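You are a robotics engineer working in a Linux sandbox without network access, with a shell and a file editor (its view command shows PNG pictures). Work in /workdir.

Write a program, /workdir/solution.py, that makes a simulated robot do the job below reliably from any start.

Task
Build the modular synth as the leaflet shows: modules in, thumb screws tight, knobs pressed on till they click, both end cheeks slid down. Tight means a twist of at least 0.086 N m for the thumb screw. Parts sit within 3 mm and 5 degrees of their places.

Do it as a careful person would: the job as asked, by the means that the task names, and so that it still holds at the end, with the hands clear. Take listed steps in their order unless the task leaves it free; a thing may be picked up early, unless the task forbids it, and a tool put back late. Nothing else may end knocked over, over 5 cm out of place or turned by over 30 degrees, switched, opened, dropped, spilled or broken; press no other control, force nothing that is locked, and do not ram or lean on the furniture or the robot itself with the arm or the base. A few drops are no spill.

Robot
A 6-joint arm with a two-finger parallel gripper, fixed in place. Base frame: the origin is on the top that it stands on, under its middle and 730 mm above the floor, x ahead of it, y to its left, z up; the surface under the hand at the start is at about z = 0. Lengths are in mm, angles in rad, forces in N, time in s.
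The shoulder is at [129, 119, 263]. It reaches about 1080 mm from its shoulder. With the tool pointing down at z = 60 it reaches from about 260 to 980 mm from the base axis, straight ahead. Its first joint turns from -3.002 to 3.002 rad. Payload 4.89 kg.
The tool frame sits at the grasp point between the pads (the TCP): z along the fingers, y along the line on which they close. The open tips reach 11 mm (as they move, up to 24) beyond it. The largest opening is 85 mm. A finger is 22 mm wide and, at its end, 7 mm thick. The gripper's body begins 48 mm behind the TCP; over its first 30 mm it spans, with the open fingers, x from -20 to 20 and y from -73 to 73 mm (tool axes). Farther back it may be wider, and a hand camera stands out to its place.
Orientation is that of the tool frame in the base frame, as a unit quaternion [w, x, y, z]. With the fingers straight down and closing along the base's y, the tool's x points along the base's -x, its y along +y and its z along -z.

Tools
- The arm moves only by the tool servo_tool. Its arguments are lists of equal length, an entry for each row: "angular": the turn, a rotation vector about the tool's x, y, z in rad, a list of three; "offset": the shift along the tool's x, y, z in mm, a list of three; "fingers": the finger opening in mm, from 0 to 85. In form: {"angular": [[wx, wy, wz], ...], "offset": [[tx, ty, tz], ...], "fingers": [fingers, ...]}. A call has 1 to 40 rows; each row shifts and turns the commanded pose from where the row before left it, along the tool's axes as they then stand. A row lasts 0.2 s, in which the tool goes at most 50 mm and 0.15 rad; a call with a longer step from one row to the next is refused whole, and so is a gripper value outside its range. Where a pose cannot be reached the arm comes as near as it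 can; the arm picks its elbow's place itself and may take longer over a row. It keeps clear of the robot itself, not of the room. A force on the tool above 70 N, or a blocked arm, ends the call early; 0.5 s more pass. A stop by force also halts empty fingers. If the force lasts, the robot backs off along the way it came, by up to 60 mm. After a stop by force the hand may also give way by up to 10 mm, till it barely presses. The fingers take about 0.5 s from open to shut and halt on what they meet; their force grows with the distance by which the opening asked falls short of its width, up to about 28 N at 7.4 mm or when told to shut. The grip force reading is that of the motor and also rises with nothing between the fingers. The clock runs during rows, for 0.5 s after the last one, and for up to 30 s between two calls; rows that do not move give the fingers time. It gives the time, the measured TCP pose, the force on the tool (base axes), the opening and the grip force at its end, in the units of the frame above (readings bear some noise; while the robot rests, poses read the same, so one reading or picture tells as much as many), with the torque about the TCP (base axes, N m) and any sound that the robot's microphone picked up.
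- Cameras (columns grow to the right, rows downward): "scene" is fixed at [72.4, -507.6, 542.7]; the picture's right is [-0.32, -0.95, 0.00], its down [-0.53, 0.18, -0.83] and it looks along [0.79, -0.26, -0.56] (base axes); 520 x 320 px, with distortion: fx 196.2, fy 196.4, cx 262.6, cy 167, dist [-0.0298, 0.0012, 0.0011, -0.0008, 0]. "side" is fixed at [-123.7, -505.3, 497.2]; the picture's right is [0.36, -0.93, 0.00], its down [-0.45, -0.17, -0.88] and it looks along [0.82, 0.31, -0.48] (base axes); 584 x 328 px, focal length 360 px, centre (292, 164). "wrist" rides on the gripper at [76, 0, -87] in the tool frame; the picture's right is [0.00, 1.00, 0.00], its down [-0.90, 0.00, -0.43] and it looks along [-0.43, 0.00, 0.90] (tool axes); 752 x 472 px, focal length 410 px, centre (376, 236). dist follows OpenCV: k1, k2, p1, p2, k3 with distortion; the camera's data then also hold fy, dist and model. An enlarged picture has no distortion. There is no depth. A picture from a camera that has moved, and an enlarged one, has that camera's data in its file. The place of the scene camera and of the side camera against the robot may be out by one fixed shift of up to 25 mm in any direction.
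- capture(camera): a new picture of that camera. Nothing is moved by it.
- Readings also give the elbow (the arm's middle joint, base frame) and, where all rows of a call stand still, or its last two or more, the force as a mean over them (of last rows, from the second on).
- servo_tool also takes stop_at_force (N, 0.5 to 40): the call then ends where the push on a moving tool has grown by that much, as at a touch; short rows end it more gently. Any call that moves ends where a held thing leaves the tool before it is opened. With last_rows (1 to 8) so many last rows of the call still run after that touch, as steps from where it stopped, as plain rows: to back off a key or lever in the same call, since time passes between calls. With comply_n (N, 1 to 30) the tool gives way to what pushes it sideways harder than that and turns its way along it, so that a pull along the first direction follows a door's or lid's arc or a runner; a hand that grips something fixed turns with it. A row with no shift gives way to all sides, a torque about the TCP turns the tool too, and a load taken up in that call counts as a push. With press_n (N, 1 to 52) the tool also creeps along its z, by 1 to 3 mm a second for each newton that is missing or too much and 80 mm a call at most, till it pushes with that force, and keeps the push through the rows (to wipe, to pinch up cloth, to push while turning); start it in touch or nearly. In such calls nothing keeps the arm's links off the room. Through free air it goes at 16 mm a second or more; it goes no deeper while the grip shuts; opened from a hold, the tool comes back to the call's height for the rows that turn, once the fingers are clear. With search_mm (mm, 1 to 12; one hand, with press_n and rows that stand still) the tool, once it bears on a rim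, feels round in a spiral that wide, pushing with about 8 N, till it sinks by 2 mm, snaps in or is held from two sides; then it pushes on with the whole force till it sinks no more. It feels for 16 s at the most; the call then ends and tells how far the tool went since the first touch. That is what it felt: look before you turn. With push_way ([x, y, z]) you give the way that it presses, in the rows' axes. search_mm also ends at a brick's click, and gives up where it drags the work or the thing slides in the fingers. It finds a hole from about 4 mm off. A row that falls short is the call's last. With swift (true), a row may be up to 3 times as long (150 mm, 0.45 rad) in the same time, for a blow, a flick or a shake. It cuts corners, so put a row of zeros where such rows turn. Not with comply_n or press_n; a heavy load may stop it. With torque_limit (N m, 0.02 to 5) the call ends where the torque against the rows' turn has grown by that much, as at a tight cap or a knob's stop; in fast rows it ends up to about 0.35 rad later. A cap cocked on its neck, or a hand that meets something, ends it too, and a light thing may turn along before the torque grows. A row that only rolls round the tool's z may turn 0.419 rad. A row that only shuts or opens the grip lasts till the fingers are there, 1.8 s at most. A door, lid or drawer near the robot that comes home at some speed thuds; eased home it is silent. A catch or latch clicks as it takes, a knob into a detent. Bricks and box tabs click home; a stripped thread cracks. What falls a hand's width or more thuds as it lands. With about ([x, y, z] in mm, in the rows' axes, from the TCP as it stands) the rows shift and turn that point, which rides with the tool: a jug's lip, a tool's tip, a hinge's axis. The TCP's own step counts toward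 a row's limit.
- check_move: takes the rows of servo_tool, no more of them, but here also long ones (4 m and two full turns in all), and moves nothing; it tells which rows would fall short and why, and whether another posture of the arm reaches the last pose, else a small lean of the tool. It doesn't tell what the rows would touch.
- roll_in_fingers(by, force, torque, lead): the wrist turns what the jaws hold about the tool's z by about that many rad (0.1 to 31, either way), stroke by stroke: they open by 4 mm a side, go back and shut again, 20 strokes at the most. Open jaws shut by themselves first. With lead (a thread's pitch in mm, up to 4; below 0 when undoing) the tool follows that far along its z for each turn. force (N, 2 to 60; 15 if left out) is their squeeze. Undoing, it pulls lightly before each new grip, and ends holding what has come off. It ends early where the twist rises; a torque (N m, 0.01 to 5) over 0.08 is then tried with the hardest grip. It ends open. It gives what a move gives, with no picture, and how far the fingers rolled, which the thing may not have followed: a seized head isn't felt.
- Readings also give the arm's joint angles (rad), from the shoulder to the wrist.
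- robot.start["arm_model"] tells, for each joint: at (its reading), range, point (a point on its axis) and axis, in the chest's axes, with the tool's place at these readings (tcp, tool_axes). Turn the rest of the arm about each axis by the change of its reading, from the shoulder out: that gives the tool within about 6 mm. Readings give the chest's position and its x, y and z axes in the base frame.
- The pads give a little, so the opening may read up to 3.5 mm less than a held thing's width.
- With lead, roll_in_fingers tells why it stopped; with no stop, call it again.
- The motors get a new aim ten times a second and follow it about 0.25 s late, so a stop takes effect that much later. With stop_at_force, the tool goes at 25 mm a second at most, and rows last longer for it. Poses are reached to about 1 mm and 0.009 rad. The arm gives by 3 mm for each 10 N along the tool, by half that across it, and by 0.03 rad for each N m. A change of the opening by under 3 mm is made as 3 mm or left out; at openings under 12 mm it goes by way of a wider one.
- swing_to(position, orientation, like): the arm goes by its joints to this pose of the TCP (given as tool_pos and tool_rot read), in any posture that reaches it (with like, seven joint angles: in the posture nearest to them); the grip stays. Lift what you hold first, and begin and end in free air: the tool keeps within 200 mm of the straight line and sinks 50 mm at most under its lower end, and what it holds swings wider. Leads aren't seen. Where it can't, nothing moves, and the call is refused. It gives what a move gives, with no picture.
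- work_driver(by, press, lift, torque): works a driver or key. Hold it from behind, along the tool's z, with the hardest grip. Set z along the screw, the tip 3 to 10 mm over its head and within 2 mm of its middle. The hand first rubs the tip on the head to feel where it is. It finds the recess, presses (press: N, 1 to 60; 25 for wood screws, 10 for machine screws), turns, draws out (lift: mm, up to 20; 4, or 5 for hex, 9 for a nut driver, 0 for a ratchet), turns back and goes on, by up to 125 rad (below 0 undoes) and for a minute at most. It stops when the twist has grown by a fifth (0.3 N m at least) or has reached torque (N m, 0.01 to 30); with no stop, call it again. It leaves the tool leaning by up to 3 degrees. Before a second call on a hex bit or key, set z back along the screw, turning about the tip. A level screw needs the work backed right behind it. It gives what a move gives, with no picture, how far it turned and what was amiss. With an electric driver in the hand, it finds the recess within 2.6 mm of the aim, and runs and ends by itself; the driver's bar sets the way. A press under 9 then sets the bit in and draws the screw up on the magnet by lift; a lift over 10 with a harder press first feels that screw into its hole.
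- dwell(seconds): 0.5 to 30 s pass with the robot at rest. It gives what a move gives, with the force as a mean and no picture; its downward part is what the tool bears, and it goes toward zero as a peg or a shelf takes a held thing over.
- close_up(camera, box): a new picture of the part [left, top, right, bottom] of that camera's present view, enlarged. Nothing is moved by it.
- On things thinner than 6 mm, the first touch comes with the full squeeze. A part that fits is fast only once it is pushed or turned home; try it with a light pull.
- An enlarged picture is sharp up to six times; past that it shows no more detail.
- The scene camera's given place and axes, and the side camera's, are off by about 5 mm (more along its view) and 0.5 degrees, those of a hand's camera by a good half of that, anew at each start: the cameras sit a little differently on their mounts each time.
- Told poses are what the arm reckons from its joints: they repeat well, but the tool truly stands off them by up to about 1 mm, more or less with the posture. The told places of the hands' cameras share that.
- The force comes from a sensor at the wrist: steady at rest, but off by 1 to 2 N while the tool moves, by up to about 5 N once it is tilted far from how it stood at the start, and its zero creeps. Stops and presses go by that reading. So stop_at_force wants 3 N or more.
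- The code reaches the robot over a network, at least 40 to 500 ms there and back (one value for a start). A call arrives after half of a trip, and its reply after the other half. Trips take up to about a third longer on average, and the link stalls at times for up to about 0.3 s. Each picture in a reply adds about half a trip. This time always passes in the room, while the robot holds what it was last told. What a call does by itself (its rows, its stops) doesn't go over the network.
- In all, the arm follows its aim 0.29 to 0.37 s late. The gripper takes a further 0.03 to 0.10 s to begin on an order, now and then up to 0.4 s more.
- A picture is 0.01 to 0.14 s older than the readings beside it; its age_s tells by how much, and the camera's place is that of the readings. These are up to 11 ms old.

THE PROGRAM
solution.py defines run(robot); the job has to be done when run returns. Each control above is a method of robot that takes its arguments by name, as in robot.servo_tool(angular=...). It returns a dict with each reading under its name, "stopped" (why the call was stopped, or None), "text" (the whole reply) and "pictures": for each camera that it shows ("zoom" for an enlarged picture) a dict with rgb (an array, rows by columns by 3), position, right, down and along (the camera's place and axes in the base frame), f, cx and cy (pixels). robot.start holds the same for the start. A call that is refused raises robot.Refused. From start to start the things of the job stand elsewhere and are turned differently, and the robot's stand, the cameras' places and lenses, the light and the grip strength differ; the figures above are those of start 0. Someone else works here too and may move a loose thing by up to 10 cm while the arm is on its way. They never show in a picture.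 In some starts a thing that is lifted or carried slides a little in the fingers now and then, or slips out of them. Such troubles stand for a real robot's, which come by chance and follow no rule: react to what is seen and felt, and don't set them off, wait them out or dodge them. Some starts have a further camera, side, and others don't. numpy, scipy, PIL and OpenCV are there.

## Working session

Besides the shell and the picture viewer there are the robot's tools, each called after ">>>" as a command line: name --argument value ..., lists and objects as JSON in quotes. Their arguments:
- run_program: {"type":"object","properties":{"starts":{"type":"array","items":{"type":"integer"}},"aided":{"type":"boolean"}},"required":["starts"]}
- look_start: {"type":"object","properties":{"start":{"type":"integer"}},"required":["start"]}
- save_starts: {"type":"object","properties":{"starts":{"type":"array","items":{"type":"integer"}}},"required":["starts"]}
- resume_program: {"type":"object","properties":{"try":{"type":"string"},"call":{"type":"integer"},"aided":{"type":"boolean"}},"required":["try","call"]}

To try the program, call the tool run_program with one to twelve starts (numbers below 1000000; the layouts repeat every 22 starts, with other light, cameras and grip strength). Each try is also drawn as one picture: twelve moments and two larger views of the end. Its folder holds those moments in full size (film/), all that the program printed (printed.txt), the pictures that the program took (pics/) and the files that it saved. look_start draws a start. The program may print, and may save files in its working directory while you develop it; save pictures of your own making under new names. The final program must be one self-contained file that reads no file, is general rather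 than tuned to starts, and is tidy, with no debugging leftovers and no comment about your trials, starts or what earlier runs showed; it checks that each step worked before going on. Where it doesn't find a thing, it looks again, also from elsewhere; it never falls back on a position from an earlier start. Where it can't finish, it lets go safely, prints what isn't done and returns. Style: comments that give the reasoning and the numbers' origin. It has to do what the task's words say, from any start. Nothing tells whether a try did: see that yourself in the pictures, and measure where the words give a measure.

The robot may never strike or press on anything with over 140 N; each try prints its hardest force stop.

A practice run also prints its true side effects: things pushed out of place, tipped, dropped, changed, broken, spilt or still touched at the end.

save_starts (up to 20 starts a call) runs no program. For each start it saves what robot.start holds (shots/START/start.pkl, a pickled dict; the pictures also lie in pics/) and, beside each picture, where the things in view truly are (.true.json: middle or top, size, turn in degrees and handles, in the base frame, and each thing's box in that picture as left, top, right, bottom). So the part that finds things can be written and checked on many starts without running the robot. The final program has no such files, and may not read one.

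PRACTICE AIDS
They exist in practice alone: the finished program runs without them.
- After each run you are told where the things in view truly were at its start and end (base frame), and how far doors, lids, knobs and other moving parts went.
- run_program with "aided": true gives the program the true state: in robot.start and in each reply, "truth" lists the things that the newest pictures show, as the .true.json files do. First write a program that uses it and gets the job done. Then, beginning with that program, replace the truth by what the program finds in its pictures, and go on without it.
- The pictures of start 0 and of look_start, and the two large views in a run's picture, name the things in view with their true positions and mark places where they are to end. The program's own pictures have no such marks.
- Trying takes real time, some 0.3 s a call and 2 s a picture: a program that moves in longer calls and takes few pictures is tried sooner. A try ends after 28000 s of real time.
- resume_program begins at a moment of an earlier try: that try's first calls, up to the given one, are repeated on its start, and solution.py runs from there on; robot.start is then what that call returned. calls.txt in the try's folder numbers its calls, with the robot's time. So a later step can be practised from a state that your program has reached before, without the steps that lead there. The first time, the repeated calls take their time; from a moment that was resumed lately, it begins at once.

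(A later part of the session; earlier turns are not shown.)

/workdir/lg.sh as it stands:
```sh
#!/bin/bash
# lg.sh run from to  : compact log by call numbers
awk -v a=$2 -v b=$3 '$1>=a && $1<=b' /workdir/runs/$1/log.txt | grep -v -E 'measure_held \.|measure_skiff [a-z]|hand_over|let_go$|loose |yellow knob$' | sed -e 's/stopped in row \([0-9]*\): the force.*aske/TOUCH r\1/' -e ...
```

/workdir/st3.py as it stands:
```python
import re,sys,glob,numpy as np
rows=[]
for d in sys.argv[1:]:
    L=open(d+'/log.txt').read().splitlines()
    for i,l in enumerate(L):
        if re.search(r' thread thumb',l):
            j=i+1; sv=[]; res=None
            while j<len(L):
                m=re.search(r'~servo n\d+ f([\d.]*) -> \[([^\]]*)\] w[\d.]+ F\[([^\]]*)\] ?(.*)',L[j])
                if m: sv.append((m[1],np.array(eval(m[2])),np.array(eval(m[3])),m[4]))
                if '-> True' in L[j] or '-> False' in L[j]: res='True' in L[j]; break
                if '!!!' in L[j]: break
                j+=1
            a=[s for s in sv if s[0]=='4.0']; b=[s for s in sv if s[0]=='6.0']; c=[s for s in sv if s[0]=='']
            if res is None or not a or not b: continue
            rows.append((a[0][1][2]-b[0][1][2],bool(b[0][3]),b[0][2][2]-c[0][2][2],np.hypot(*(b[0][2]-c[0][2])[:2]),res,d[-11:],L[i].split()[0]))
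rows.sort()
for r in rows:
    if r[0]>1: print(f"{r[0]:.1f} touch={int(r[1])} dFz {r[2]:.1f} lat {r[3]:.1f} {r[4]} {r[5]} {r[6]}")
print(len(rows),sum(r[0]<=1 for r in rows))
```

```bash
cd /workdir && ./lg.sh 031_start82 330 372 190 | grep -v 'support\|fit_held' | head -70; grep -n 'TRUE' runs/031_start82/log.txt | head -30 | cut -c1-170; cat ev.py
```

```text
 330 p93 664 held [ 6. 0.9 34.9] [-0.76, 0.004, -0.649] <screw [ 698.5 -141.4 65.2] yaw -26.5> TRUE [695.0, -141.0, 66.0] yaw 165.0 tilt 5
 330 p93 664 hole [ 2.6 -1.7 -1.1]
 331 p93 666 ~servo n4 f -> [684.5, -129.0, 83.5] w15.6 F[-0.8, -1.4, 1.8] 
 332 p93 667 ~servo n7 f6.0 -> [684.5, -129.0, 80.4] w15.6 F[-0.1, -1.4, 3.2] TOUCH r6
 333 p93 669 ~servo n3 f -> [684.3, -128.9, 85.3] w15.6 F[-0.5, -1.4, 1.5] 
 333 p93 669 -> False height 13.6
 333 p93 669 !!! Trouble the thumb screw of the oscillator does not go in
 333 p93 669 withdraw
 334 p93 672 ~servo n15 f12.0 -> [684.0, -128.7, 155.7] w15.6 F[0.0, -1.2, 1.3] 
 334 p93 672 survey
 335 p93 676 ~servo n16 f -> [285.5, -95.2, 380.5] w15.6 F[0.7, -0.4, -0.5] 
 336 p94 676 ODD thumb screw [282.0, -96.0, 357.0] -145.0 57
 337 p94 679 ~servo n6 f -> [466.0, -95.8, 380.3] w15.6 F[0.7, -0.3, -0.2] 
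 338 p95 679 ODD thumb screw [462.0, -97.0, 357.0] -146.0 57
 339 p95 681 ~servo n6 f -> [645.8, -94.9, 379.3] w15.6 F[0.6, -0.4, 0.1] 
 340 p96 681 ODD thumb screw [642.0, -96.0, 356.0] -145.0 57
 341 p96 683 ~servo n6 f -> [851.8, -59.6, 330.6] w15.6 F[-0.2, -0.7, 0.3] 
 342 p97 683 ODD thumb screw [855.0, -59.0, 307.0] -151.0 40
 343 p97 686 ~servo n11 f -> [848.4, -246.3, 313.3] w15.6 F[0.6, 0.0, 0.7] 
 344 p98 686 ODD thumb screw [849.0, -248.0, 290.0] 136.0 45
 345 p98 689 ~servo n11 f -> [812.1, -359.0, 331.7] w15.6 F[0.4, -0.1, 0.6] 
 346 p99 689 ODD thumb screw [815.0, -359.0, 308.0] -151.0 40
 347 p99 691 ~servo n6 f -> [636.1, -366.0, 379.7] w15.6 F[1.2, -0.2, 0.2] 
 348 p100 691 ODD thumb screw [633.0, -367.0, 356.0] -146.0 57
 349 p100 693 ~servo n6 f -> [455.9, -366.4, 380.3] w15.6 F[1.0, 0.2, 0.0] 
 350 p101 693 ODD thumb screw [452.0, -368.0, 357.0] -146.0 57
 351 p101 695 ~servo n6 f -> [276.3, -366.3, 379.8] w15.6 F[1.1, -0.2, -0.2] 
 352 p102 695 ODD thumb screw [273.0, -367.0, 356.0] -146.0 57
 353 p102 699 ~servo n14 f -> [381.9, -178.0, 386.0] w15.6 F[0.3, -0.6, 0.2] 
 354 p103 699 ODD thumb screw [382.0, -177.0, 362.0] 109.0 51
 354 p103 699 lens [ 0.2 -2.3 -2.1] skiff <skiff [ 626.5 -198.2 26.2] yaw -101.6> far 1044.0 leaflet [ 603.8 -491.9]
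 354 p103 699 unburden thumb screw of the oscillator
 354 p103 699 put_down .
 355 p103 725 ~servo n12 f -> [414.0, -228.6, 61.4] w15.6 F[0.0, 0.3, 2.3] 
 356 p103 730 ~servo n18 f4.0 -> [414.7, -229.2, 28.0] w15.6 F[0.1, 0.1, 2.5] 
 357 p103 731 ~servo n3 f -> [414.7, -229.2, 28.0] w23.6 F[0.1, 0.0, 2.7] 
 358 p103 733 ~servo n7 f -> [413.9, -228.9, 97.8] w23.6 F[0.0, 0.0, 1.7] 
 358 p103 733 fetch thumb screw of the oscillator
 358 p103 733 inspect <screw [ 422.5 -215.2 7.9] yaw -117.6 z[-0.46, -0.89, 0.0]>
 359 p103 737 ~servo n14 f -> [486.3, -164.9, 138.0] w85.2 F[1.8, 0.1, -0.6] 
 360 p104 737 best_of 0.50 screw
 360 p104 737 best_of 0.26 screw
 360 p104 737 best_of 0.49 screw
 360 p104 737 best_of 0.25 screw
 360 p104 737 -> True <screw [ 422.7 -214.9 7.9] yaw -118.5 z[-0.48, -0.88, 0.0]> TRUE [422.0, -216.0, 8.0] yaw 159.0 tilt 91
 360 p104 737 take <screw [ 422.7 -214.9 7.9] yaw -118.5 z[-0.48, -0.88, 0.0]> grasp(tilt 45 w16 o32 askew False)
 361 p104 742 ~servo n18 f -> [398.0, -260.4, 104.4] w31.6 F[0.6, 0.3, 2.6] 
 362 p105 742 merit 0.59 in take
 363 p105 747 ~servo n19 f4.0 -> [414.0, -231.5, 25.6] w31.6 F[0.5, -0.1, 2.6] 
 364 p105 749 ~servo n3 f -> [414.0, -231.5, 25.5] w15.6 F[0.1, -0.3, 2.2] 
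 365 p105 751 ~servo n9 f -> [414.0, -231.1, 107.7] w15.6 F[0.4, -0.2, 1.5] 
 365 p105 751 insert thumb screw of the oscillator
 366 p105 757 ~servo n21 f -> [683.8, -126.5, 123.7] w15.6 F[0.1, -1.3, 1.8] 
 367 p106 757 held [ 6.9 0.9 35.9] [-0.765, 0.003, -0.644] <screw [ 703.6 -135.2 105.3] yaw -26.4 z[0.08, -0.04, 1.0]> TRUE [700.0, -134.0, 106.0] yaw 164.0 tilt 1
 367 p106 757 refit thumb screw of the oscillator .
 367 p106 757 skiff <skiff [ 626.8 -198.4 26.2] yaw -101.6> seat <screw [ 700.1 -134.9 56.3] yaw -101.5>
 367 p106 757 thread thumb screw of the oscillator .
 368 p106 760 ~servo n5 f8.0 -> [677.9, -132.0, 87.5] w15.6 F[0.2, -1.4, 2.6] 
 369 p106 762 ~servo n9 f4.0 -> [677.8, -131.8, 81.9] w15.6 F[0.3, -1.1, 3.9] TOUCH r7
 369 p106 762 measure_hole thumb screw of the oscillator
 370 p107 762 held [ 7.1 0.5 35.8] [-0.767, 0.005, -0.641] <screw [ 698.6 -141.4 65.3] yaw -26.4> TRUE [695.0, -141.0, 66.0] yaw 164.0 tilt 4
 370 p107 762 hole [ 2.3 -1.7 -1. ]
 371 p107 764 ~servo n4 f -> [681.7, -127.1, 85.1] w15.6 F[-0.3, -1.8, 2.2] 
 372 p107 766 ~servo n7 f6.0 -> [681.8, -127.1, 77.6] w15.6 F[0.3, -0.4, 5.7] 
 372 p107 766 -> True height 4.7
27:  33 p16      79     -> True <oscillator [ 412.6 -259.4   23.7] yaw -161.7> TRUE [412.0, -261.0, 24.0] yaw -162.0 tilt 0
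55:  61 p28     148     -> True <oscillator [ 424.8 -258.9   23.8] yaw -149.4> TRUE [424.0, -260.0, 24.0] yaw -149.0 tilt 0
67:  68 p30     163      held [-0.7  0.9 55.9] [-0.005, -0.001, -1.0] <oscillator [ 643.  -122.3  123.3] yaw -101.3> TRUE [642.0, -124.0, 123.0] yaw -101.0 tilt 0
76:  70 p31     166       held [-0.8  0.8 55.7] [-0.003, -0.002, -1.0] <oscillator [ 642.4 -123.    88.2] yaw -101.3> TRUE [642.0, -124.0, 88.0] yaw -101.0 tilt 0
84:  73 p32     174      held [-0.8  1.1 55.9] [-0.007, -0.004, -1.0] <oscillator [ 642.8 -122.9   49.1] yaw -101.4> TRUE [642.0, -124.0, 50.0] yaw -101.0 tilt 0
95:  77 p33     181     -> 0.11 TRUE [642.0, -124.0, 50.0] yaw -101.0 tilt 0
101:  79 p34     184     -> True <filter [ 953.4 -296.1   23.8] yaw -103.7> TRUE [953.0, -298.0, 24.0] yaw -103.0 tilt 0
113:  86 p36     201      held [ 4.6  1.1 57.3] [-0.105, 0.0, -0.994] <filter [ 632.1 -171.4  121. ] yaw -101.3> TRUE [631.0, -173.0, 122.0] yaw -101.0 tilt 0
122:  88 p37     204       held [ 5.   0.7 57.2] [-0.107, 0.001, -0.994] <filter [ 632.6 -173.    87.8] yaw -101.4> TRUE [632.0, -174.0, 88.0] yaw -101.0 tilt 0
130:  91 p38     212      held [ 5.5  1.3 56.2] [-0.116, -0.001, -0.993] <filter [ 631.1 -172.2   50.7] yaw -101.3> TRUE [631.0, -174.0, 50.0] yaw -101.0 tilt 0
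141:  95 p39     219     -> -1.17 TRUE [631.0, -174.0, 50.0] yaw -101.0 tilt 0
147:  97 p40     222     -> True <envelope [ 305.4 -186.6   23.8] yaw -169.0> TRUE [305.0, -188.0, 24.0] yaw -169.0 tilt 0
159: 104 p42     238      held [-38.8   0.5  40.1] [0.81, -0.0, -0.586] <envelope [ 622.4 -223.4  122.4] yaw -101.8> TRUE [622.0, -224.0, 122.0] yaw -102.0 tilt 0
168: 106 p43     241       held [-39.1   1.1  39.8] [0.812, -0.002, -0.584] <envelope [ 622.  -223.9   88.2] yaw -101.4> TRUE [622.0, -225.0, 88.0] yaw -101.0 tilt 0
176: 109 p44     249      held [-38.7   0.8  40. ] [0.815, -0.002, -0.58] <envelope [ 620.9 -224.3   49.7] yaw -101.3> TRUE [621.0, -226.0, 50.0] yaw -101.0 tilt 0
187: 113 p45     258     -> -0.65 TRUE [621.0, -226.0, 50.0] yaw -101.0 tilt 0
193: 115 p46     260     -> True <amplifier [ 783.7 -130.9   23.8] yaw 156.9> TRUE [783.0, -132.0, 24.0] yaw 157.0 tilt 0
205: 122 p48     284      held [ 0.7 -0.3 55.2] [-0.003, 0.0, -1.0] <amplifier [ 612.  -274.   122.2] yaw -101.3> TRUE [612.0, -275.0, 123.0] yaw -101.0 tilt 1
214: 124 p49     286       held [ 1.1 -0.2 55.4] [-0.002, 0.001, -1.0] <amplifier [ 611.1 -274.4   87.7] yaw -101.3> TRUE [611.0, -275.0, 88.0] yaw -101.0 tilt 0
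222: 127 p50     294      held [ 1.  -0.7 55.2] [0.004, 0.002, -1.0] <amplifier [ 611.8 -274.3   50.7] yaw -101.3> TRUE [612.0, -275.0, 51.0] yaw -101.0 tilt 1
233: 131 p51     304     -> 2.15 TRUE [612.0, -275.0, 51.0] yaw -101.0 tilt 2
245: 137 p52     318     -> -0.60 TRUE [612.0, -275.0, 50.0] yaw -101.0 tilt 0
261: 139 p53     320     -> True <screw [ 804.5 -351.1    7.9] yaw 148.5 z[-0.85, 0.52, 0.0]> TRUE [804.0, -352.0, 8.0] yaw 147.0 tilt 91
288: 150 p55     352     -> True <screw [ 421.6 -214.3    7.9] yaw -116.7 z[-0.45, -0.89, 0.0]> TRUE [421.0, -215.0, 8.0] yaw 162.0 tilt 91
300: 157 p57     372      held [ 6.4  1.1 34.6] [-0.759, 0.003, -0.651] <screw [ 702.4 -134.9  108.1] yaw -26.0 z[0.07, -0.04, 1.0]> TRUE [698.0, -134.0, 109.0] yaw 162.0
310: 160 p58     377       held [ 6.5  0.1 33.9] [-0.759, 0.003, -0.651] <screw [ 697.3 -142.2   65.7] yaw -25.9> TRUE [694.0, -141.0, 66.0] yaw 162.0 tilt 3
322: 166 p59     386       held [ 7.1  0.7 33.7] [-0.762, 0.007, -0.648] <screw [ 699.6 -140.    65.5] yaw -26.1> TRUE [696.0, -140.0, 66.0] yaw 161.0 tilt 3
334: 172 p60     395       held [ 7.3  0.7 33.7] [-0.759, 0.008, -0.651] <screw [ 698.8 -140.9   65.4] yaw -26.0> TRUE [696.0, -141.0, 66.0] yaw 162.0 tilt 3
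346: 178 p61     404       held [ 6.8  0.9 33.8] [-0.759, 0.007, -0.651] <screw [ 699.2 -141.2   65.5] yaw -26.0> TRUE [696.0, -141.0, 66.0] yaw 161.0 tilt 3
358: 184 p62     413       held [ 7.2  0.8 33.9] [-0.762, 0.008, -0.647] <screw [ 699.  -141.2   65.3] yaw -26.0> TRUE [696.0, -141.0, 66.0] yaw 162.0 tilt 3
"""ev.py run pics(a,b,c-d) [cols] [cell height] [crop]"""
from dv import *
R=Run(sys.argv[1]); pics=[i for p in sys.argv[2].split(',') for i in (range(int(p.split('-')[0]),int(p.split('-')[-1])+1))]
n=int(sys.argv[3]) if len(sys.argv)>3 else 4; h=int(sys.argv[4]) if len(sys.argv)>4 else 280; crop=len(sys.argv)<=5
best={}
for w,r,th,P,O in R.events(pics=pics):
    for p in P[-2:]:
        k=(p.index,w)
        if k not in best or w!='inspect' or r>best[k][0]: best[k]=(r,label(overlay(p,[th],O,crop=crop),f'p{p.index} {w[:12]} {th.name[:6]} {r:.2f}',h))
sheet([best[k][1] for k in sorted(best)],n,int(h*1.5),h)
```

```bash
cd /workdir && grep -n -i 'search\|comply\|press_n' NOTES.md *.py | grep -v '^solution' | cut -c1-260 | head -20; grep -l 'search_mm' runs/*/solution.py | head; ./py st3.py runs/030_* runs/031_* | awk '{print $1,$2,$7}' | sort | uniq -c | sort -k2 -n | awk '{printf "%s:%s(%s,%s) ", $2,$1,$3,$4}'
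```

```text
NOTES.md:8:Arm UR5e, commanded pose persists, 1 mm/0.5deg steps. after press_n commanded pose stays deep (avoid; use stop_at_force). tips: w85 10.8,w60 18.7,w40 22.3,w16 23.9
NOTES.md:15:search_mm is too rough for screws (drags module, tilts screw). arm moves in 1 mm steps along tool axes w/ deadband .5 about commanded pose -> track commanded pose (Arm.aimed). self-collision: bend>2.77, hand<80 from upper arm axis, forearm end near
st1.py:6:        if re.search(r' insert thumb',l): cur=dict(run=run,call=l.split()[0],holes=[],res=[],tilt=None,dz=[]); rows.append(cur)
st1.py:7:        elif re.search(r' (finish|withdraw)',l): cur=None
st1.py:9:            m=re.search(r'held \[.*?\] \[(.*?)\] <screw \[(.*?)\].*TRUE \[(.*?)\]',l)
st1.py:12:            m=re.search(r' hole \[(.*?)\]',l)
st1.py:14:            m=re.search(r'-> (True|False) height (\S+)',l)
st2.py:6:        m=re.search(r'the (.*) left the fingers',l)
st2.py:8:            name=m[1]; pos=re.search(r'-> (\[.*?\])',L[i-1]); ctx=next(x for x in L[i::-1] if re.search(r'\d +(take|put_down|insert|thread|lower) ',x))
st2.py:12:            p=np.array(eval(pos[1])) if pos else np.zeros(3); s=np.array(re.search(r'skiff \[(.*?)\]',sk)[1].split(),float)
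st2.py:13:            print(f[5:-8],name,re.search(r'(take|put_down|insert|thread|lower)',ctx)[1],np.round(p).astype(int),'skiff dist',int(np.linalg.norm((p-s)[:2])),'->',[(q,t,int(np.linalg.norm(q-p[:2]))) for q,t in new][:2])
st3.py:6:        if re.search(r' thread thumb',l):
st3.py:9:                m=re.search(r'~servo n\d+ f([\d.]*) -> \[([^\]]*)\] w[\d.]+ F\[([^\]]*)\] ?(.*)',L[j])
t17.py:7:        m=re.search(r' w([\d.]+) F',l)
t17.py:9:        m=re.search(r'^ *\d+ p(\d+) .* held \[.*TRUE (\[.*?\]) yaw (\S+) tilt (\S+)',l)
t29.py:8:        call=int(re.search(r'^ *(\d+) p%d '%P[-1].index,log,re.M).group(1)); b=restore([s for s in states if int(s.split('_')[-2])<=call][-1]); W=b.world
t35.py:7:        m=re.search(r'measure_seated (.*)',l)
t35.py:10:                m2=re.search(r'  -> (-?[\d.]+) TRUE \[[^,]*,[^,]*, ([\d.]+)\]',l2)
t36.py:10:        m=re.search(r' p%d .*TRUE.*tilt (\w+)'%P[-1].index,log); tilt=m.group(1) if m else '?'
t38.py:7:    E=np.array(E); lens=re.search(r'lens (\[.*?\])',t)[1]; sup=re.search(r'support (\S+) in locate',t)[1]
runs/015_start0/solution.py
1.1:1(touch=1,False) 1.2:2(touch=1,False) 1.3:1(touch=1,False) 1.4:1(touch=1,False) 1.5:1(touch=1,False) 2.1:1(touch=1,False) 2.2:4(touch=1,False) 2.4:1(touch=1,False) 2.5:3(touch=1,False) 2.6:4(touch=1,False) 2.7:2(touch=1,False) 2.8:1(touch=1,False) 2.9:1(touch=1,False) 3.0:6(touch=1,False) 3.2:2(touch=1,False) 3.3:2(touch=1,False) 3.4:1(touch=1,False) 3.6:1(touch=0,False) 3.6:1(touch=1,False) 3.7:1(touch=1,False) 3.8:1(touch=0,False) 3.8:1(touch=1,False) 4.1:1(touch=1,True) 4.2:1(touch=1,True) 4.3:4(touch=0,True) 4.5:1(touch=0,True) 4.6:1(touch=1,True) 4.7:4(touch=0,True) 4.8:2(touch=0,True) 4.9:4(touch=0,True) 5.0:7(touch=0,True) 5.1:3(touch=0,True) 5.2:1(touch=1,True) 5.3:1(touch=1,True) 5.3:4(touch=0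,True) 5.4:1(touch=1,True) 5.4:2(touch=0,True) 5.5:1(touch=1,True) 5.5:3(touch=0,True) 5.6:5(touch=0,True) 5.6:6(touch=1,True) 5.7:3(touch=1,True) 5.7:4(touch=0,True) 5.8:4(touch=0,True) 5.8:6(touch=1,True) 5.9:7(touch=0,True) 5.9:8(touch=1,True) 6.0:1(touch=0,True) 6.0:6(touch=1,True) 6.1:4(touch=0,True) 6.2:1(touch=0,True) 172:1(37,) 
```

```bash
cd /workdir && cat st1.py; ./py st1.py $(cd runs; ls -d 030_* 031_*) | tail -40
```

```text
import re,sys,numpy as np
rows=[]
for run in sys.argv[1:]:
    cur=None
    for l in open(f'runs/{run}/log.txt'):
        if re.search(r' insert thumb',l): cur=dict(run=run,call=l.split()[0],holes=[],res=[],tilt=None,dz=[]); rows.append(cur)
        elif re.search(r' (finish|withdraw)',l): cur=None
        elif cur:
            m=re.search(r'held \[.*?\] \[(.*?)\] <screw \[(.*?)\].*TRUE \[(.*?)\]',l)
            if m:
                z=eval(m[1]); cur['tilt']=np.degrees(np.arctan2(-z[0],-z[2])); cur['dz'].append(np.round(np.array(m[2].split(),float)-np.array(eval(m[3])),1))
            m=re.search(r' hole \[(.*?)\]',l)
            if m: cur['holes'].append(np.array(m[1].split(),float))
            m=re.search(r'-> (True|False) height (\S+)',l)
            if m: cur['res'].append(m[1][0]+m[2])
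for r in sorted(rows,key=lambda r:r['tilt'] or 0): print(r['run'][4:],r['call'],f"{r['tilt'] or 0:.0f}",len(r['res']),' '.join(r['res'][-3:]),'hole',r['holes'][:2],'err',r['dz'][:2])
start69 159 38 1 T5.5 hole [array([ 0.4, -0.5, -0.4])] err [array([ 2.1,  0.4, -0.3]), array([0.8, 0.4, 0. ])]
start87 146 38 1 T3.9 hole [array([ 0. , -0.3, -0.3])] err [array([ 0.3, -0.8,  0. ]), array([ 0.1, -2.2, -0.3])]
start69 121 38 1 T4.6 hole [array([ 1.1, -0.3, -0.5])] err [array([ 1.9,  0.4, -0.7]), array([ 2.2,  0. , -0.1])]
start92 110 38 1 T3.9 hole [array([-0.4, -0.5, -0.3])] err [array([ 0.6,  0.4, -0.1]), array([ 0.6, -0.7,  0.2])]
start75 159 38 2 F14.3 T5.4 hole [array([-0.3,  0. , -0.3]), array([-0.3, -0.3, -0. ])] err [array([ 0.8,  0.5, -0.5]), array([-0.1,  1.9,  0. ])]
start92 186 38 1 T4.1 hole [array([-0.6, -1.1,  0. ])] err [array([ 0.7, -0.6,  0.1]), array([ 0.6, -1.1,  0.4])]
start79 159 38 2 F14.1 T3.7 hole [array([ 1.9,  0. , -1.1]), array([ 1.4,  0.1, -0.6])] err [array([ 1.1, -1.7, -0.7]), array([ 1. , -2.1, -0.4])]
start85 367 38 1 T3.9 hole [array([ 0.1, -0.5, -0.3])] err [array([-0.6, -0.2, -0.2]), array([-0.2, -1.7, -0.4])]
start90 119 38 1 T4.1 hole [array([-0.2, -0.7, -0. ])] err [array([-0.3,  0.4,  0.1]), array([ 0.1, -1.3,  0.1])]
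start86 225 38 1 T4.2 hole [array([ 0.1,  0.1, -0.1])] err [array([-0.8,  0.8, -1.4]), array([-0.9, -0.1, -0.4])]
start69 226 38 12 F14.7 F14.9 F14.4 hole [array([ 0.4, -0.7, -0.6]), array([ 0.3, -0. , -0.3])] err [array([ 1.9,  0.4, -0.4]), array([ 0.6,  0.5, -0.2])]
start86 110 39 1 T4.3 hole [array([-0.2, -0.9,  0. ])] err [array([-0.8, -0.8, -0.1]), array([-0.3, -1. , -0.3])]
start90 222 39 2 F16.3 T4.5 hole [array([-0.6, -1.2,  0.3]), array([-0.8, -0.4,  0.1])] err [array([ 0.1, -1.7, -0.2]), array([ 0.4, -2. ,  0.4])]
start83 287 39 1 T5.7 hole [array([-3.5,  0.3,  1.6])] err [array([-3. , -0.5,  0.5]), array([-4. ,  0.5,  1.4])]
start74 203 43 2 F14.9 T3.8 hole [array([-0.3, -0.1, -0.3]), array([-0.3, -0.2, -0.1])] err [array([ 1.2, -0.4, -1.1]), array([ 0.6, -0.3, -1. ])]
start82 441 45 1 T4.0 hole [array([ 0.7, -0.5, -0.1])] err [array([-0.5,  0.7,  0.2]), array([0.5, 0.6, 0. ])]
start80 159 45 4 F15.4 F14.9 T5.9 hole [array([-0.4,  0.2, -0.1]), array([-0.5,  0.3,  0.1])] err [array([-0.4, -0.4,  0.2]), array([-0.3,  0.2, -0.1])]
start71 197 45 1 T4.4 hole [array([ 0.4,  0.4, -0.2])] err [array([-0.5, -0.4, -0.9]), array([ 0.3,  0.5, -0.3])]
start82 403 45 1 T3.7 hole [array([ 0. , -0.5, -0.3])] err [array([ 0.6,  0.9, -0.2]), array([0.2, 0.3, 0. ])]
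start82 480 45 1 T5.6 hole [array([ 0.5, -0.3, -0.1])] err [array([0.5, 0.2, 0.3]), array([0.4, 0.4, 0. ])]
start84 121 45 2 F14.4 T4.1 hole [array([-0.3, -0.3, -0.3]), array([-0.1, -0.6, -0.2])] err [array([-0.2, -0.9,  0.7]), array([-0.3, -1.9,  0.4])]
start88 204 45 1 T4.2 hole [array([-0.5, -0.1, -0.1])] err [array([ 0.3, -0.1,  0. ]), array([ 0.4, -0.4,  0. ])]
start76 370 46 1 T3.7 hole [array([ 0.7,  0.5, -0.5])] err [array([-0.8,  0.7, -0.9]), array([-0.9, -0.2, -0.5])]
start88 242 46 1 T5.0 hole [array([-0.2, -0.3,  0.1])] err [array([ 0.8,  0.2, -0.4]), array([ 0.4, -0.5,  0.1])]
start85 121 46 1 T4.0 hole [array([-0.4,  0.2, -0.2])] err [array([-0.2, -0.1, -0.9]), array([-0.7, -0.5, -0.4])]
start88 148 46 4 F15.3 F14.8 T4.5 hole [array([ 0.1,  0.5, -0.3]), array([-0.4, -0.4,  0.2])] err [array([0.8, 0.6, 0. ]), array([ 0.3, -0.6, -0.2])]
start73 148 46 1 T5.3 hole [array([-1.5,  0.7,  0. ])] err [array([ 0. , -0.3,  0.1]), array([-1.4, -0.1,  0.4])]
start73 216 46 4 F14.7 F15.0 T5.1 hole [array([-0.9,  0.2,  0.3]), array([-0.9, -0.6,  0.1])] err [array([-0.9, -0.1,  0. ]), array([-1.2,  0.7,  0.6])]
start74 165 46 1 T3.8 hole [array([-0.6,  0.1, -0.5])] err [array([ 0.8,  0.6, -1.1]), array([ 1.4,  0.8, -1.3])]
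start81 110 46 1 T4.8 hole [array([-0.3, -0.4, -0.1])] err [array([ 0.6, -0.6,  0.3]), array([ 0.9, -0.9,  0.6])]
start73 272 46 4 F15.7 F15.6 T5.5 hole [array([-0.1,  0.2,  0.2]), array([-0.1, -0.2,  0.2])] err [array([-0.9,  0.1,  0.1]), array([-0.7,  0.6,  0.5])]
start85 197 46 1 T4.6 hole [array([ 0.1,  0.3, -0.1])] err [array([-0.4, -0.6, -0.8]), array([-0.6,  0.1, -0.1])]
start90 184 46 1 T4.4 hole [array([-0.4, -1.2,  0. ])] err [array([ 0.8, -0.5,  0.4]), array([ 0.1, -0.7,  0.1])]
start89 149 46 2 F14.7 T4.3 hole [array([0.1, 0.8, 0. ]), array([0.1, 0.8, 0.1])] err [array([-0.4, -0.1,  0.3]), array([-0.8,  0.7,  0.2])]
start85 159 46 1 T4.2 hole [array([-0.5,  0.6, -0.1])] err [array([ 0. ,  0.2, -0.9]), array([-0.4,  0. , -0.2])]
start80 204 46 7 F14.9 F14.6 T5.3 hole [array([-0.5, -0.4,  0. ]), array([-0.1, -0.5,  0.2])] err [array([0.4, 0.1, 0.2]), array([-0.9, -0.3,  0. ])]
start85 224 48 12 F13.9 F13.6 F13.8 hole [array([ 1.7, -2.1, -0.6]), array([ 1.9, -2.6, -0.7])] err [array([-1.1, -0.3, -0.2]), array([ 0.3, -0.3, -0.6])]
start82 259 50 12 F14.0 F13.3 F13.6 hole [array([ 2.4, -1. , -0.8]), array([ 2.7, -1.3, -0.8])] err [array([ 2.7, -0.9, -0.6]), array([ 4.1, -0.6, -0.4])]
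start82 155 50 12 F13.6 F14.2 F13.5 hole [array([ 2.6, -1.7, -0.7]), array([ 2.5, -1.6, -0.8])] err [array([ 4.4, -0.9, -0.9]), array([ 3.3, -1.2, -0.3])]
start82 365 50 1 T4.7 hole [array([ 2.3, -1.7, -1. ])] err [array([ 3.6, -1.2, -0.7]), array([ 3.6, -0.4, -0.7])]
```

```bash
cd /workdir && awk '$1>=50 && $1<=118' runs/031_start83/log.txt | grep -v '~servo' | sed -e 's/  */ /g' | cut -c1-420 | head -60
```

```text
 51 p22 124 either_end 0.50 <filter [ 927.6 -370.5 23.8] yaw 164.0> stage 0
 51 p22 124 -> True <filter [ 927.6 -370.5 23.8] yaw 164.0> TRUE [928.0, -371.0, 24.0] yaw 164.0 tilt 0
 51 p22 124 bring_nearer <filter [ 927.6 -370.5 23.8] yaw 164.0>
 51 p22 124 take <filter [ 927.6 -370.5 23.8] yaw 164.0> grasp(tilt 35 w12 o28 askew True)
 53 p23 132 merit 0.64 in take
 56 p23 141 !!! Lost the filter left the fingers
 56 p23 141 withdraw
 57 p23 144 survey
 77 p33 174 support 0.80 in survey
 77 p33 174 lens [0.9 1.1 0.3] skiff <skiff [ 555.1 -200.9 25.8] yaw 92.7> far 992.0 leaflet [ 599.9 -474.8]
 77 p33 174 loose envelope[261, -207] red knob[828, -100] cheek[765, -332] blue knob[853, -303] red knob[267, -351] yellow knob[735, -412] white knob[666, -276] cheek[318, -414] yellow knob[331, -346] white knob[249, -463] amplifier[754, -147] blue knob[211, -522] screw[672, -322] screw[512, -365] screw[327, -302] screw[695, -150] filter[935, -383] white knob[128, -334]s1 white knob[182, -334]s1
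 77 p33 174 fetch filter module
 77 p33 174 inspect <filter [ 934.9 -382.7 23.8] yaw 164.1>
 79 p34 205 either_end 0.41 <filter [ 935.1 -382.5 23.8] yaw 164.1> stage 0
 79 p34 205 -> True <filter [ 935.1 -382.5 23.8] yaw 164.1> TRUE [936.0, -383.0, 24.0] yaw 164.0 tilt 0
 79 p34 205 bring_nearer <filter [ 935.1 -382.5 23.8] yaw 164.1>
 79 p34 205 take <filter [ 935.1 -382.5 23.8] yaw 164.1> grasp(tilt 28 w12 o28 askew True)
 81 p35 213 merit 0.65 in take
 84 p35 222 put_down .
 86 p35 231 let_go
 88 p35 235 inspect <filter [ 379.9 -200.2 23.8] yaw 152.2>
 90 p36 238 either_end 0.30 <filter [ 380. -200. 23.8] yaw 152.4> stage 0
 90 p36 238 -> False <clutter [ 379.9 -200.2 23.8] yaw 152.2> 
 90 p36 238 !!! Lost no filter was found that the hand can get at
 90 p36 238 withdraw
 91 p36 241 survey
 109 p45 266 support 0.80 in survey
 109 p45 266 lens [0.9 1.1 0.3] skiff <skiff [ 555.1 -200.9 25.8] yaw 92.7> far 992.0 leaflet [ 595.4 -482.2]
 109 p45 266 loose cheek[765, -332] envelope[261, -207] red knob[267, -351] blue knob[853, -303] yellow knob[735, -412] cheek[318, -414] red knob[828, -100] yellow knob[331, -346] white knob[249, -462] white knob[666, -275] screw[327, -302] blue knob[211, -521] screw[512, -365] screw[673, -322] amplifier[754, -147] screw[695, -150] filter[380, -200] white knob[129, -332]s1 white knob[185, -331]
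 109 p45 266 fetch filter module
 109 p45 266 inspect <filter [ 380.1 -199.9 23.8] yaw 152.4>
 111 p46 295 either_end 0.43 <filter [ 379.9 -199.2 23.8] yaw 152.3> stage 0
 111 p46 295 -> True <filter [ 379.9 -199.2 23.8] yaw 152.3> TRUE [380.0, -200.0, 24.0] yaw 152.0 tilt 0
 111 p46 295 take <filter [ 379.9 -199.2 23.8] yaw 152.3> grasp(tilt 0 w12 o28 askew False)
 113 p47 302 merit 0.29 in take
 116 p47 311 insert filter module
 117 p47 314 measure_skiff filter module
 118 p48 314 measure_held .
 118 p48 314 fit_held 0.89 moved 7.2 0.2deg
 118 p48 314 held [-0.3 0.2 62.2] [-0.003, 0.002, -1.0] <filter [ 556. -225.9 115.5] yaw 92.5> TRUE [557.0, -226.0, 116.0] yaw 93.0 tilt 0
 118 p48 314 refit filter module .
 118 p48 314 support 0.85 in refit
 118 p48 314 skiff <skiff [ 555. -201.1 25.8] yaw 92.8> seat <filter [ 556.3 -226.7 49.5] yaw 92.8>
 118 p48 314 lower filter module .
```

```bash
cd /workdir && cat src/40_survey.py
```

```text
# ------------------------------------------------------------------------------------------------
# Finding: colours, seen from several sides and laid on level maps, tell where to measure
# ------------------------------------------------------------------------------------------------

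# A colour is a middle and a spread of Picture.tints. Taken against the table's, the two hues stay
# within a few hundredths under any light; the brightness varies with shadow and gloss.
COLOURS = {
    "table": ((0.005, 0, -0.25), (0.06, 0.115, 1.1)),
    "strip": ((0.085, -0.09, 0), (0.05, 0.09, 0.7)),
    "oscillator": ((-0.13, 0.24, 0.4), (0.08, 0.12, 0.75)),
    "filter": ((-0.11, 0.22, -1.0), (0.1, 0.14, 0.55)),
    "envelope": ((-0.07, 0.07, 0.35), (0.05, 0.09, 0.5)),
    "amplifier": ((-0.72, 0.26, -0.5), (0.4, 0.2, 0.8)),
    "cheek": ((0.17, -0.04, -0.85), (0.11, 0.2, 0.8)),
    "screw": ((0.13, -0.85, -0.3), (0.25, 0.5, 1.3)),
    "red knob": ((0.8, 0.15, -0.4), (0.45, 0.3, 1.0)),
    "yellow knob": ((0.08, -0.85, -0.2), (0.25, 0.5, 1.3)),
    "blue knob": ((-0.52, 0.72, -0.3), (0.3, 0.35, 1.0)),
    "white knob": ((-0.1, 0.18, 0.25), (0.08, 0.13, 0.75)),
}

# The leaflet's order, bay by bay, with the knobs that match each module's rings.
MODULES = ("oscillator", "filter", "envelope", "amplifier")
KNOBS = ("red knob", "yellow knob", "blue knob", "white knob")
GOLDEN = ("screw", "yellow knob")

# A true part has a merit of 0.35 to 0.7. What is over FAINT is worth a closer look.
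FAINT, SURE = 0.17, 0.35

# The maps cover what the arm can reach in front of it and to its right, where the work is laid out.
CELL = 2.0
MAP_X, MAP_Y = np.arange(40, 1240, CELL), np.arange(-800, 200, CELL)


def level(z, coarse=1):
    return np.stack(np.meshgrid(MAP_X[::coarse], MAP_Y[::coarse], [z]), axis=-1)[:, :, 0]


def matches(field, halves, count, is_round=False, yaws=None):
    """The best places for a patch that is high in the field and low round it: (score, x, y, yaw)."""
    size = int((np.hypot(*halves) + 14) / CELL)
    x, y = np.meshgrid(*[np.arange(-size, size + 1) * CELL] * 2)
    scores, turns = np.full(field.shape, -1.0, np.float32), np.zeros(field.shape)
    for yaw in [0.0] if is_round else np.arange(0, 180, 4) * DEG if yaws is None else yaws:
        along, across = x * np.cos(yaw) + y * np.sin(yaw), y * np.cos(yaw) - x * np.sin(yaw)
        beyond = np.hypot(x, y) - halves[0] if is_round else np.maximum(abs(along) - halves[0], abs(across) - halves[1])
        inside, around = beyond < 0, (beyond > 3) & (beyond < 11)
        score = cv2.filter2D(field, -1, inside / inside.sum() - around / around.sum(), borderType=cv2.BORDER_CONSTANT)
        turns[score > scores] = yaw
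        scores = np.maximum(scores, score)
    found = []
    for _ in range(count):
        row, column = np.unravel_index(scores.argmax(), scores.shape)
        found.append((scores[row, column], MAP_X[column], MAP_Y[row], turns[row, column]))
        cv2.circle(scores, (column, row), int(max(0.7 * max(halves), 18) / CELL), -1, -1)
    return found


class Survey:
    """Pictures from high up. Pixels that are explained are struck out, so they cannot mislead."""

    def __init__(self, pictures):
        self.pictures = pictures
        self.open = [~np.any([picture.silhouette(blind, 4) for blind in picture.blinds], axis=0)
                     for picture in pictures]
        self.struck = []
        self.wood = [picture.likeness(COLOURS["table"]) for picture in pictures]

    def strike(self, thing, margin=2):
        self.struck.append(thing)
        for picture, mask in zip(self.pictures, self.open):
            mask &= ~picture.silhouette(thing, margin)

    def votes(self, images, points):
        """For each point, the sum of the images over the open pixels that show it, and their number."""
        both = [np.nan_to_num(picture.sample(points, np.dstack([image * mask, mask]).astype(np.float32)))
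                for picture, image, mask in zip(self.pictures, images, self.open)]
        return np.moveaxis(np.sum(both, axis=0), -1, 0)

    def field(self, name, z):
        """A map of the share of views that see a colour (None: any but wood) at height z. Only true heights line up."""
        images = [picture.likeness(COLOURS[name]) if name else 1 - wood
                  for picture, wood in zip(self.pictures, self.wood)]
        yes, views = self.votes(images, level(z))
        return yes / (views + 0.3)


class Room:
    """What stands round the work: two walls, the leaflet, and whatever else is on the table."""

    def __init__(self, survey):
        yes, views = survey.votes(survey.wood, level(0))
        bare = ndimage.binary_opening(yes > 0.45 * views + 0.1, iterations=3)
        labels = ndimage.label(bare)[0]
        bare = labels == np.bincount(labels[bare]).argmax()
        # The table stands in a corner. The floor beside it is wooden too, but seems to end nearer.
        self.far = np.percentile(np.where(bare, MAP_X, -np.inf).max(axis=1)[bare.any(axis=1)], 75)
        self.side = np.percentile(np.where(bare.T, MAP_Y, np.inf).min(axis=1)[bare.any(axis=0)], 10)
        for picture, mask in zip(survey.pictures, survey.open):
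            ground = picture.ground()
            mask &= (ground[..., 0] < self.far - 3) & (ground[..., 1] > self.side + 3)
        self.leaflet = self.find_leaflet(survey)
        self.bare, self.heights = bare, np.zeros(level(0, 2).shape[:2])

    def find_leaflet(self, survey):
        """The leaflet stands with its foot near the side wall. Its lower edge runs nearly along x."""
        field = survey.field(None, 0) * (MAP_Y < self.side + LEAFLET_FOOT + 40)[:, None]
        _, x, _, _ = matches(field, (LEAFLET_HALF, LEAFLET_FOOT / 2), 1, yaws=[0.0])[0]
        # The table behind it is in shadow and may pass for a part of it, so its edges decide.
        feet = [flat(x + aside, self.side + LEAFLET_FOOT, 0) @ turn(LEAFLET_LEAN * X) for aside in (-70, 0, 70)]
        twists = [[40, 0, 0, 0, 0, 0], [0, 20, 0, 0, 0, 0], [0, 0, 0, 0, 0, 0.07]]
        fits = [fit(Thing("leaflet", LEAFLET, foot), survey.pictures, [], twists, foot[:3, 3], 30) for foot in feet]
        leaflet = max(fits, key=lambda fitted: support(fitted, survey.pictures, []))
        base = Shape([box(span(LEAFLET_HALF), (-LEAFLET_FOOT, 0), (0, 2))])
        survey.strike(leaflet, 4)
        survey.strike(Thing("base", base, leaflet.frame @ turn(-LEAFLET_LEAN * X)), 4)
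        return leaflet

    def note_clutter(self, survey):
        """Heights of what is left unexplained. Where any view sees the table through a place, it is empty."""
        yes, views = survey.votes(survey.wood, level(0))
        standing = ndimage.binary_opening((yes < 0.3) & (views > 0.9), np.ones((2, 2)))[::2, ::2]
        # A known thing's dark shadow is no clutter.
        for thing in (thing for thing in survey.struck if thing.shape is not LEAFLET):
            standing[standing] = thing.gap(level(thing.middle[2], 2)[standing]) > 10
            # The table under it will be bare once it is taken away.
            self.bare[~self.bare] = thing.gap(level(thing.middle[2])[~self.bare]) < 15
        for z in [*range(10, 60, 10), *range(60, 281, 20)]:
            self.heights[standing] = z + 12
            standing &= survey.votes(survey.wood, level(z, 2))[0] < 0.3
        self.heights = ndimage.maximum_filter(self.heights, 5)

    def height(self, points):
        cells = np.rint((points[:, 1::-1] - (MAP_Y[0], MAP_X[0])) / (2 * CELL)).astype(int)
        return self.heights[tuple(np.clip(cells, 0, np.array(self.heights.shape) - 1).T)]


def paint(thing, pictures, others):
    """How well a thing's silhouette agrees with the patch of its colour, from 0 to 1."""
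    area = coloured = both = 0.0
    steps = np.linspace(-1, 1, 26) * (thing.shape.radius + 4)
    for picture in pictures:
        sight = unit(thing.middle - picture.eye)
        across = unit(np.cross(sight, picture.camera[:3, 1]))
        grid = steps[:, None, None] * across + steps[:, None] * np.cross(sight, across)
        points = thing.middle + grid.reshape(-1, 3)
        points = points[picture.shows(points, thing, others)]
        if len(points):
            behind = points + 2 * (points - picture.eye)
            inside = thing.hides(picture.eye, behind, 0)
            # A toppled module shows its bare can rather than its panel.
            plain = thing.shape is MODULE and thing.frame[2, 2] < 0.7
            like = abs(plain - picture.likeness(COLOURS["table" if plain else thing.name], points))
            like *= thing.hides(picture.eye, behind, 6)
            area, coloured, both = area + inside.sum(), coloured + like.sum(), both + like[inside].sum()
    return both ** 2 / max(area * coloured, 100)


def merit(thing, pictures, others):
    return support(thing, pictures, others) * paint(thing, pictures, others)


def turned_round(thing, axis=Z):
    """A thing turned by half a turn about one of its own axes, through its middle."""
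    return thing.at(twisted(thing.frame, thing.middle, np.r_[0, 0, 0, np.pi * thing.frame[:3, :3] @ axis]))


def evidence(thing, pictures, others):
    """How many more of a thing's edge samples are borne out than the 0.3 that chance would bear out."""
    return (borne_out(thing, pictures, others) - 0.3).sum()


def find_skiff(survey, shape):
    """The skiff is the largest patch of anything but wood. Which end is which is left open."""
    found = []
    for score, x, y, yaw in matches(survey.field(None, 40) ** 3, (112, 69), 4):
        skiff = fit_resting(Thing("skiff", shape, flat(x, y, yaw)), survey.pictures, [], reach=18)
        found.append((score * support(skiff, survey.pictures, []), skiff))
    return best(found)[1]


def hole_depth(skiff, pictures):
    """How much darker than the rail the holes show. The pins on the other rail are about as bright."""
    depths = []
    for picture, x in itertools.product(pictures, BAYS):
        shades = picture.sample(apply(skiff.frame, [(x + aside, HOLE_Y, RAIL_TOP) for aside in (0, -7, 7)]))
        depths.append(shades[1:].mean() - shades[0].mean())
    return np.nanmedian(depths)


def floor_at(x, y, things):
    """The height of what a small part at x, y lies on: a module's panel, the strip or the table."""
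    tops = [(thing, thing.frame[2, 3] + {MODULE: PANEL_TOP, STRIP: STRIP_TOP}[thing.shape])
            for thing in things if thing.shape in (MODULE, STRIP)]
    return max((top for thing, top in tops if thing.gap(np.array([[x, y, top - 1]]))[0] < 1), default=0.0)


def small_poses(name, x, y, others):
    """The ways in which a knob or a screw can rest with its bulk at x, y, in lists of like ones."""
    shape, floor = SCREW if name == "screw" else KNOB, floor_at(x, y, others)
    ways = [[flat(x, y, yaw, floor) @ rest for yaw in np.arange(0, 360, 20 if abs(rest[2, 2]) < 0.9 else 360) * DEG]
            for [rest] in RESTS[shape]]
    holes = [other.frame @ shift((along, 0, STRIP_TOP - 10))
             for other in others if other.shape is STRIP for along in STRIP_HOLES]
    ways += [[hole] for hole in holes if shape is SCREW and np.hypot(hole[0, 3] - x, hole[1, 3] - y) < 20]
    return [[Thing(name, shape, frame) for frame in frames] for frames in ways]


def best_of(guesses, pictures, others, reach, tries=3):
    """Fit the guesses whose colour agrees best, and return the best one with its merit."""
    guesses = sorted(guesses, key=lambda guess: -paint(guess, pictures, others))[:tries]
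    fitted = [fit_resting(guess, pictures, others, reach) for guess in guesses]
    return best((merit(thing, pictures, others), thing) for thing in fitted)


def notch_evidence(cheek, picture, others):
    """How many more sight lines through the open end of a cheek's slot miss its wood than meet it.

    The slot's own edges are dark on dark, but its end cuts a plain notch into the outline.
    """
    total, eye, wood = 0.0, picture.eye, Thing("wood", SLOTTED, cheek.frame)
    for x, z in itertools.product((-7, -5.5, -4), (1.2, 2.5, 4)):
        inside = apply(cheek.frame, [(x, y, z) for y in (-16, -8, 0, 8, 16)])
        beside = apply(cheek.frame, [(x, y, z) for y in (-36, -28, 28, 36)])
        inside = inside[picture.shows(inside, cheek, others) & ~wood.hides(eye, 2 * inside - eye, 0.8)]
        if len(inside):
            # Wood against wood differs by under 0.1, and against the table by 0.4 or more.
            contrast = np.linalg.norm(picture.sample(inside) - np.median(picture.sample(beside), axis=0), axis=1)
            total += np.nansum(np.clip(contrast / 0.25 - 1, -1, 1))
    return total


def either_end(part, pictures, others):
    """A part whose outline is the same from both ends, fitted the right way round, with its merit.

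    Each picture is fitted by itself, for the arm's pose is told wrongly by up to 1 mm, anew in each.
    """
    def ends_of(thing):
        return [thing] + [turned_round(thing, axis) for axis in {MODULE: [Z], CHEEK: [Z, X, Y], KNOB: [X]}[thing.shape]]

    # Parts seldom land upside down, so it takes a few samples more to believe that.
    leads = np.array([4.0 * (end.stage == 0) for end in ends_of(part)])
    fits = []
    for picture in pictures:
        seen = fit_resting(part, [picture], others, 8)
        fits.append([fit_resting(end, [picture], others, 2) for end in ends_of(seen)])
        leads += [evidence(end, [picture], others) for end in fits[-1]]
        if part.shape is CHEEK:
            leads += [2 * notch_evidence(end, picture, others) for end in fits[-1]]
    chosen = [ends[leads.argmax()] for ends in fits]
    return best((merit(end, [picture], others), end) for end, picture in zip(chosen, pictures))


def any_rest(module, pictures, others):
    """A module in the way of resting that its edges bear out best. Only an upright one shows its name."""
    spot = flat(*module.bulk[:2], np.arctan2(-module.frame[0, 1], module.frame[1, 1]))
    fits = [fit_resting(module.at(spot @ rest), pictures, others, 10) for rest in itertools.chain(*RESTS[MODULE])]
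    seen = max(fits, key=lambda fitted: evidence(fitted, pictures, others))
    named = [Thing(name, MODULE, seen.frame) for name in (MODULES if seen.stage == 0 else [module.name])]
    return max(named, key=lambda guess: paint(guess, pictures, others))


def colour_middle(name, point, picture):
    """The middle of the patch of a part's colour that shows nearest to a point, at the point's height."""
    steps = np.stack(np.meshgrid(*[np.arange(-14.0, 15)] * 2, [0.0]), axis=-1).reshape(-1, 3)
    for _ in range(4):
        like = np.nan_to_num(picture.likeness(COLOURS[name], point + steps))
        point = point + like @ steps / (like.sum() + 1)
    return point


def find_large(survey, name, others):
    """The best match for an upright module, cheek or strip, with its merit."""
    patches = {"cheek": (CHEEK, 35, (8, 69)), "strip": (STRIP, STRIP_TOP, (100, 18))}
    shape, z, halves = patches.get(name, (MODULE, PANEL_TOP, (25, 64)))
    guesses = [Thing(name, shape, flat(x, y, yaw)) for _, x, y, yaw in matches(survey.field(name, z) ** 2, halves, 2)]
    return best_of(guesses, survey.pictures, others, 12)


def find_toppled(survey, name, others):
    """The best match for a module or a cheek that rests in any other way, with its merit."""
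    shape, found = CHEEK if name == "cheek" else MODULE, []
    for rest in itertools.chain(*RESTS[shape][1:]):
        size = np.ptp(apply(rest, shape.points), axis=0)
        field = survey.field(name if shape is CHEEK else None, 0.6 * size[2]) ** 2
        guesses = [Thing(name, shape, flat(x, y, yaw) @ rest) for _, x, y, yaw in matches(field, 0.47 * size[:2], 3)]
        found.append(best_of(guesses, survey.pictures, others, 12, tries=1))
    return best(found)


def find_small(name, x, y, pictures, others):
    """The best match for a knob or a screw near x, y. Brass and yellow differ in shape alone."""
    ways = [guesses for name in (GOLDEN if name in GOLDEN else [name]) for guesses in small_poses(name, x, y, others)]
    return best(best_of(guesses, pictures, others, 4) for guesses in ways)


def spot_small(survey, wanted, floor, others, where=True):
    """Likely screws and knobs of the wanted kinds, with their merits, in the part of a level that is marked."""
    for name, count in collections.Counter(GOLDEN[0] if name in GOLDEN else name for name in wanted).items():
        if name in ("screw", *KNOBS):
            spots = matches(survey.field(name, floor + 9) * where, (8, 8), count + 2, True)
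            yield from (find_small(name, x, y, survey.pictures, others) for score, x, y, _ in spots if score > 0.2)


def find_strays(pictures, wanted, skiff, others):
    """Screws and knobs that have fallen onto the panels. Printed rings share their colours, so only sure ones count."""
    survey, on_skiff = Survey(pictures), skiff.gap(level(RAIL_TOP).reshape(-1, 3)).reshape(len(MAP_Y), -1) < 8
    for thing in (thing for thing in others if thing.shape.flanks):
        survey.strike(thing)
    return [part for worth, part in spot_small(survey, wanted, RAIL_TOP, others, on_skiff) if worth > SURE]


def find_parts(survey, wanted, others):
    """The strip, if there is one, and what may be the wanted parts, the likeliest first."""
    found, missing = [], []

    def known():
        return others + [part for _, part in found]

    def keep(worth, part, least):
        if worth > least:
            found.append((worth, part))
            survey.strike(part, 3)
        return worth > least

    for name in wanted:
        if name in (*MODULES, "cheek") and not keep(*find_large(survey, name, known()), SURE):
            missing.append(name)
    worth, strip = find_large(survey, "strip", known())
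    strips = [strip] * bool(worth > FAINT)
    for name in missing:
        keep(*best([find_large(survey, name, known()), find_toppled(survey, name, known())]), FAINT)
    for worth, part in list(spot_small(survey, wanted, 0, known() + strips)):
        keep(worth, part, FAINT)
    for strip in strips:
        survey.strike(strip, 3)
    return next(iter(strips), None), [part for _, part in sorted(found, key=lambda pair: -pair[0])]
```

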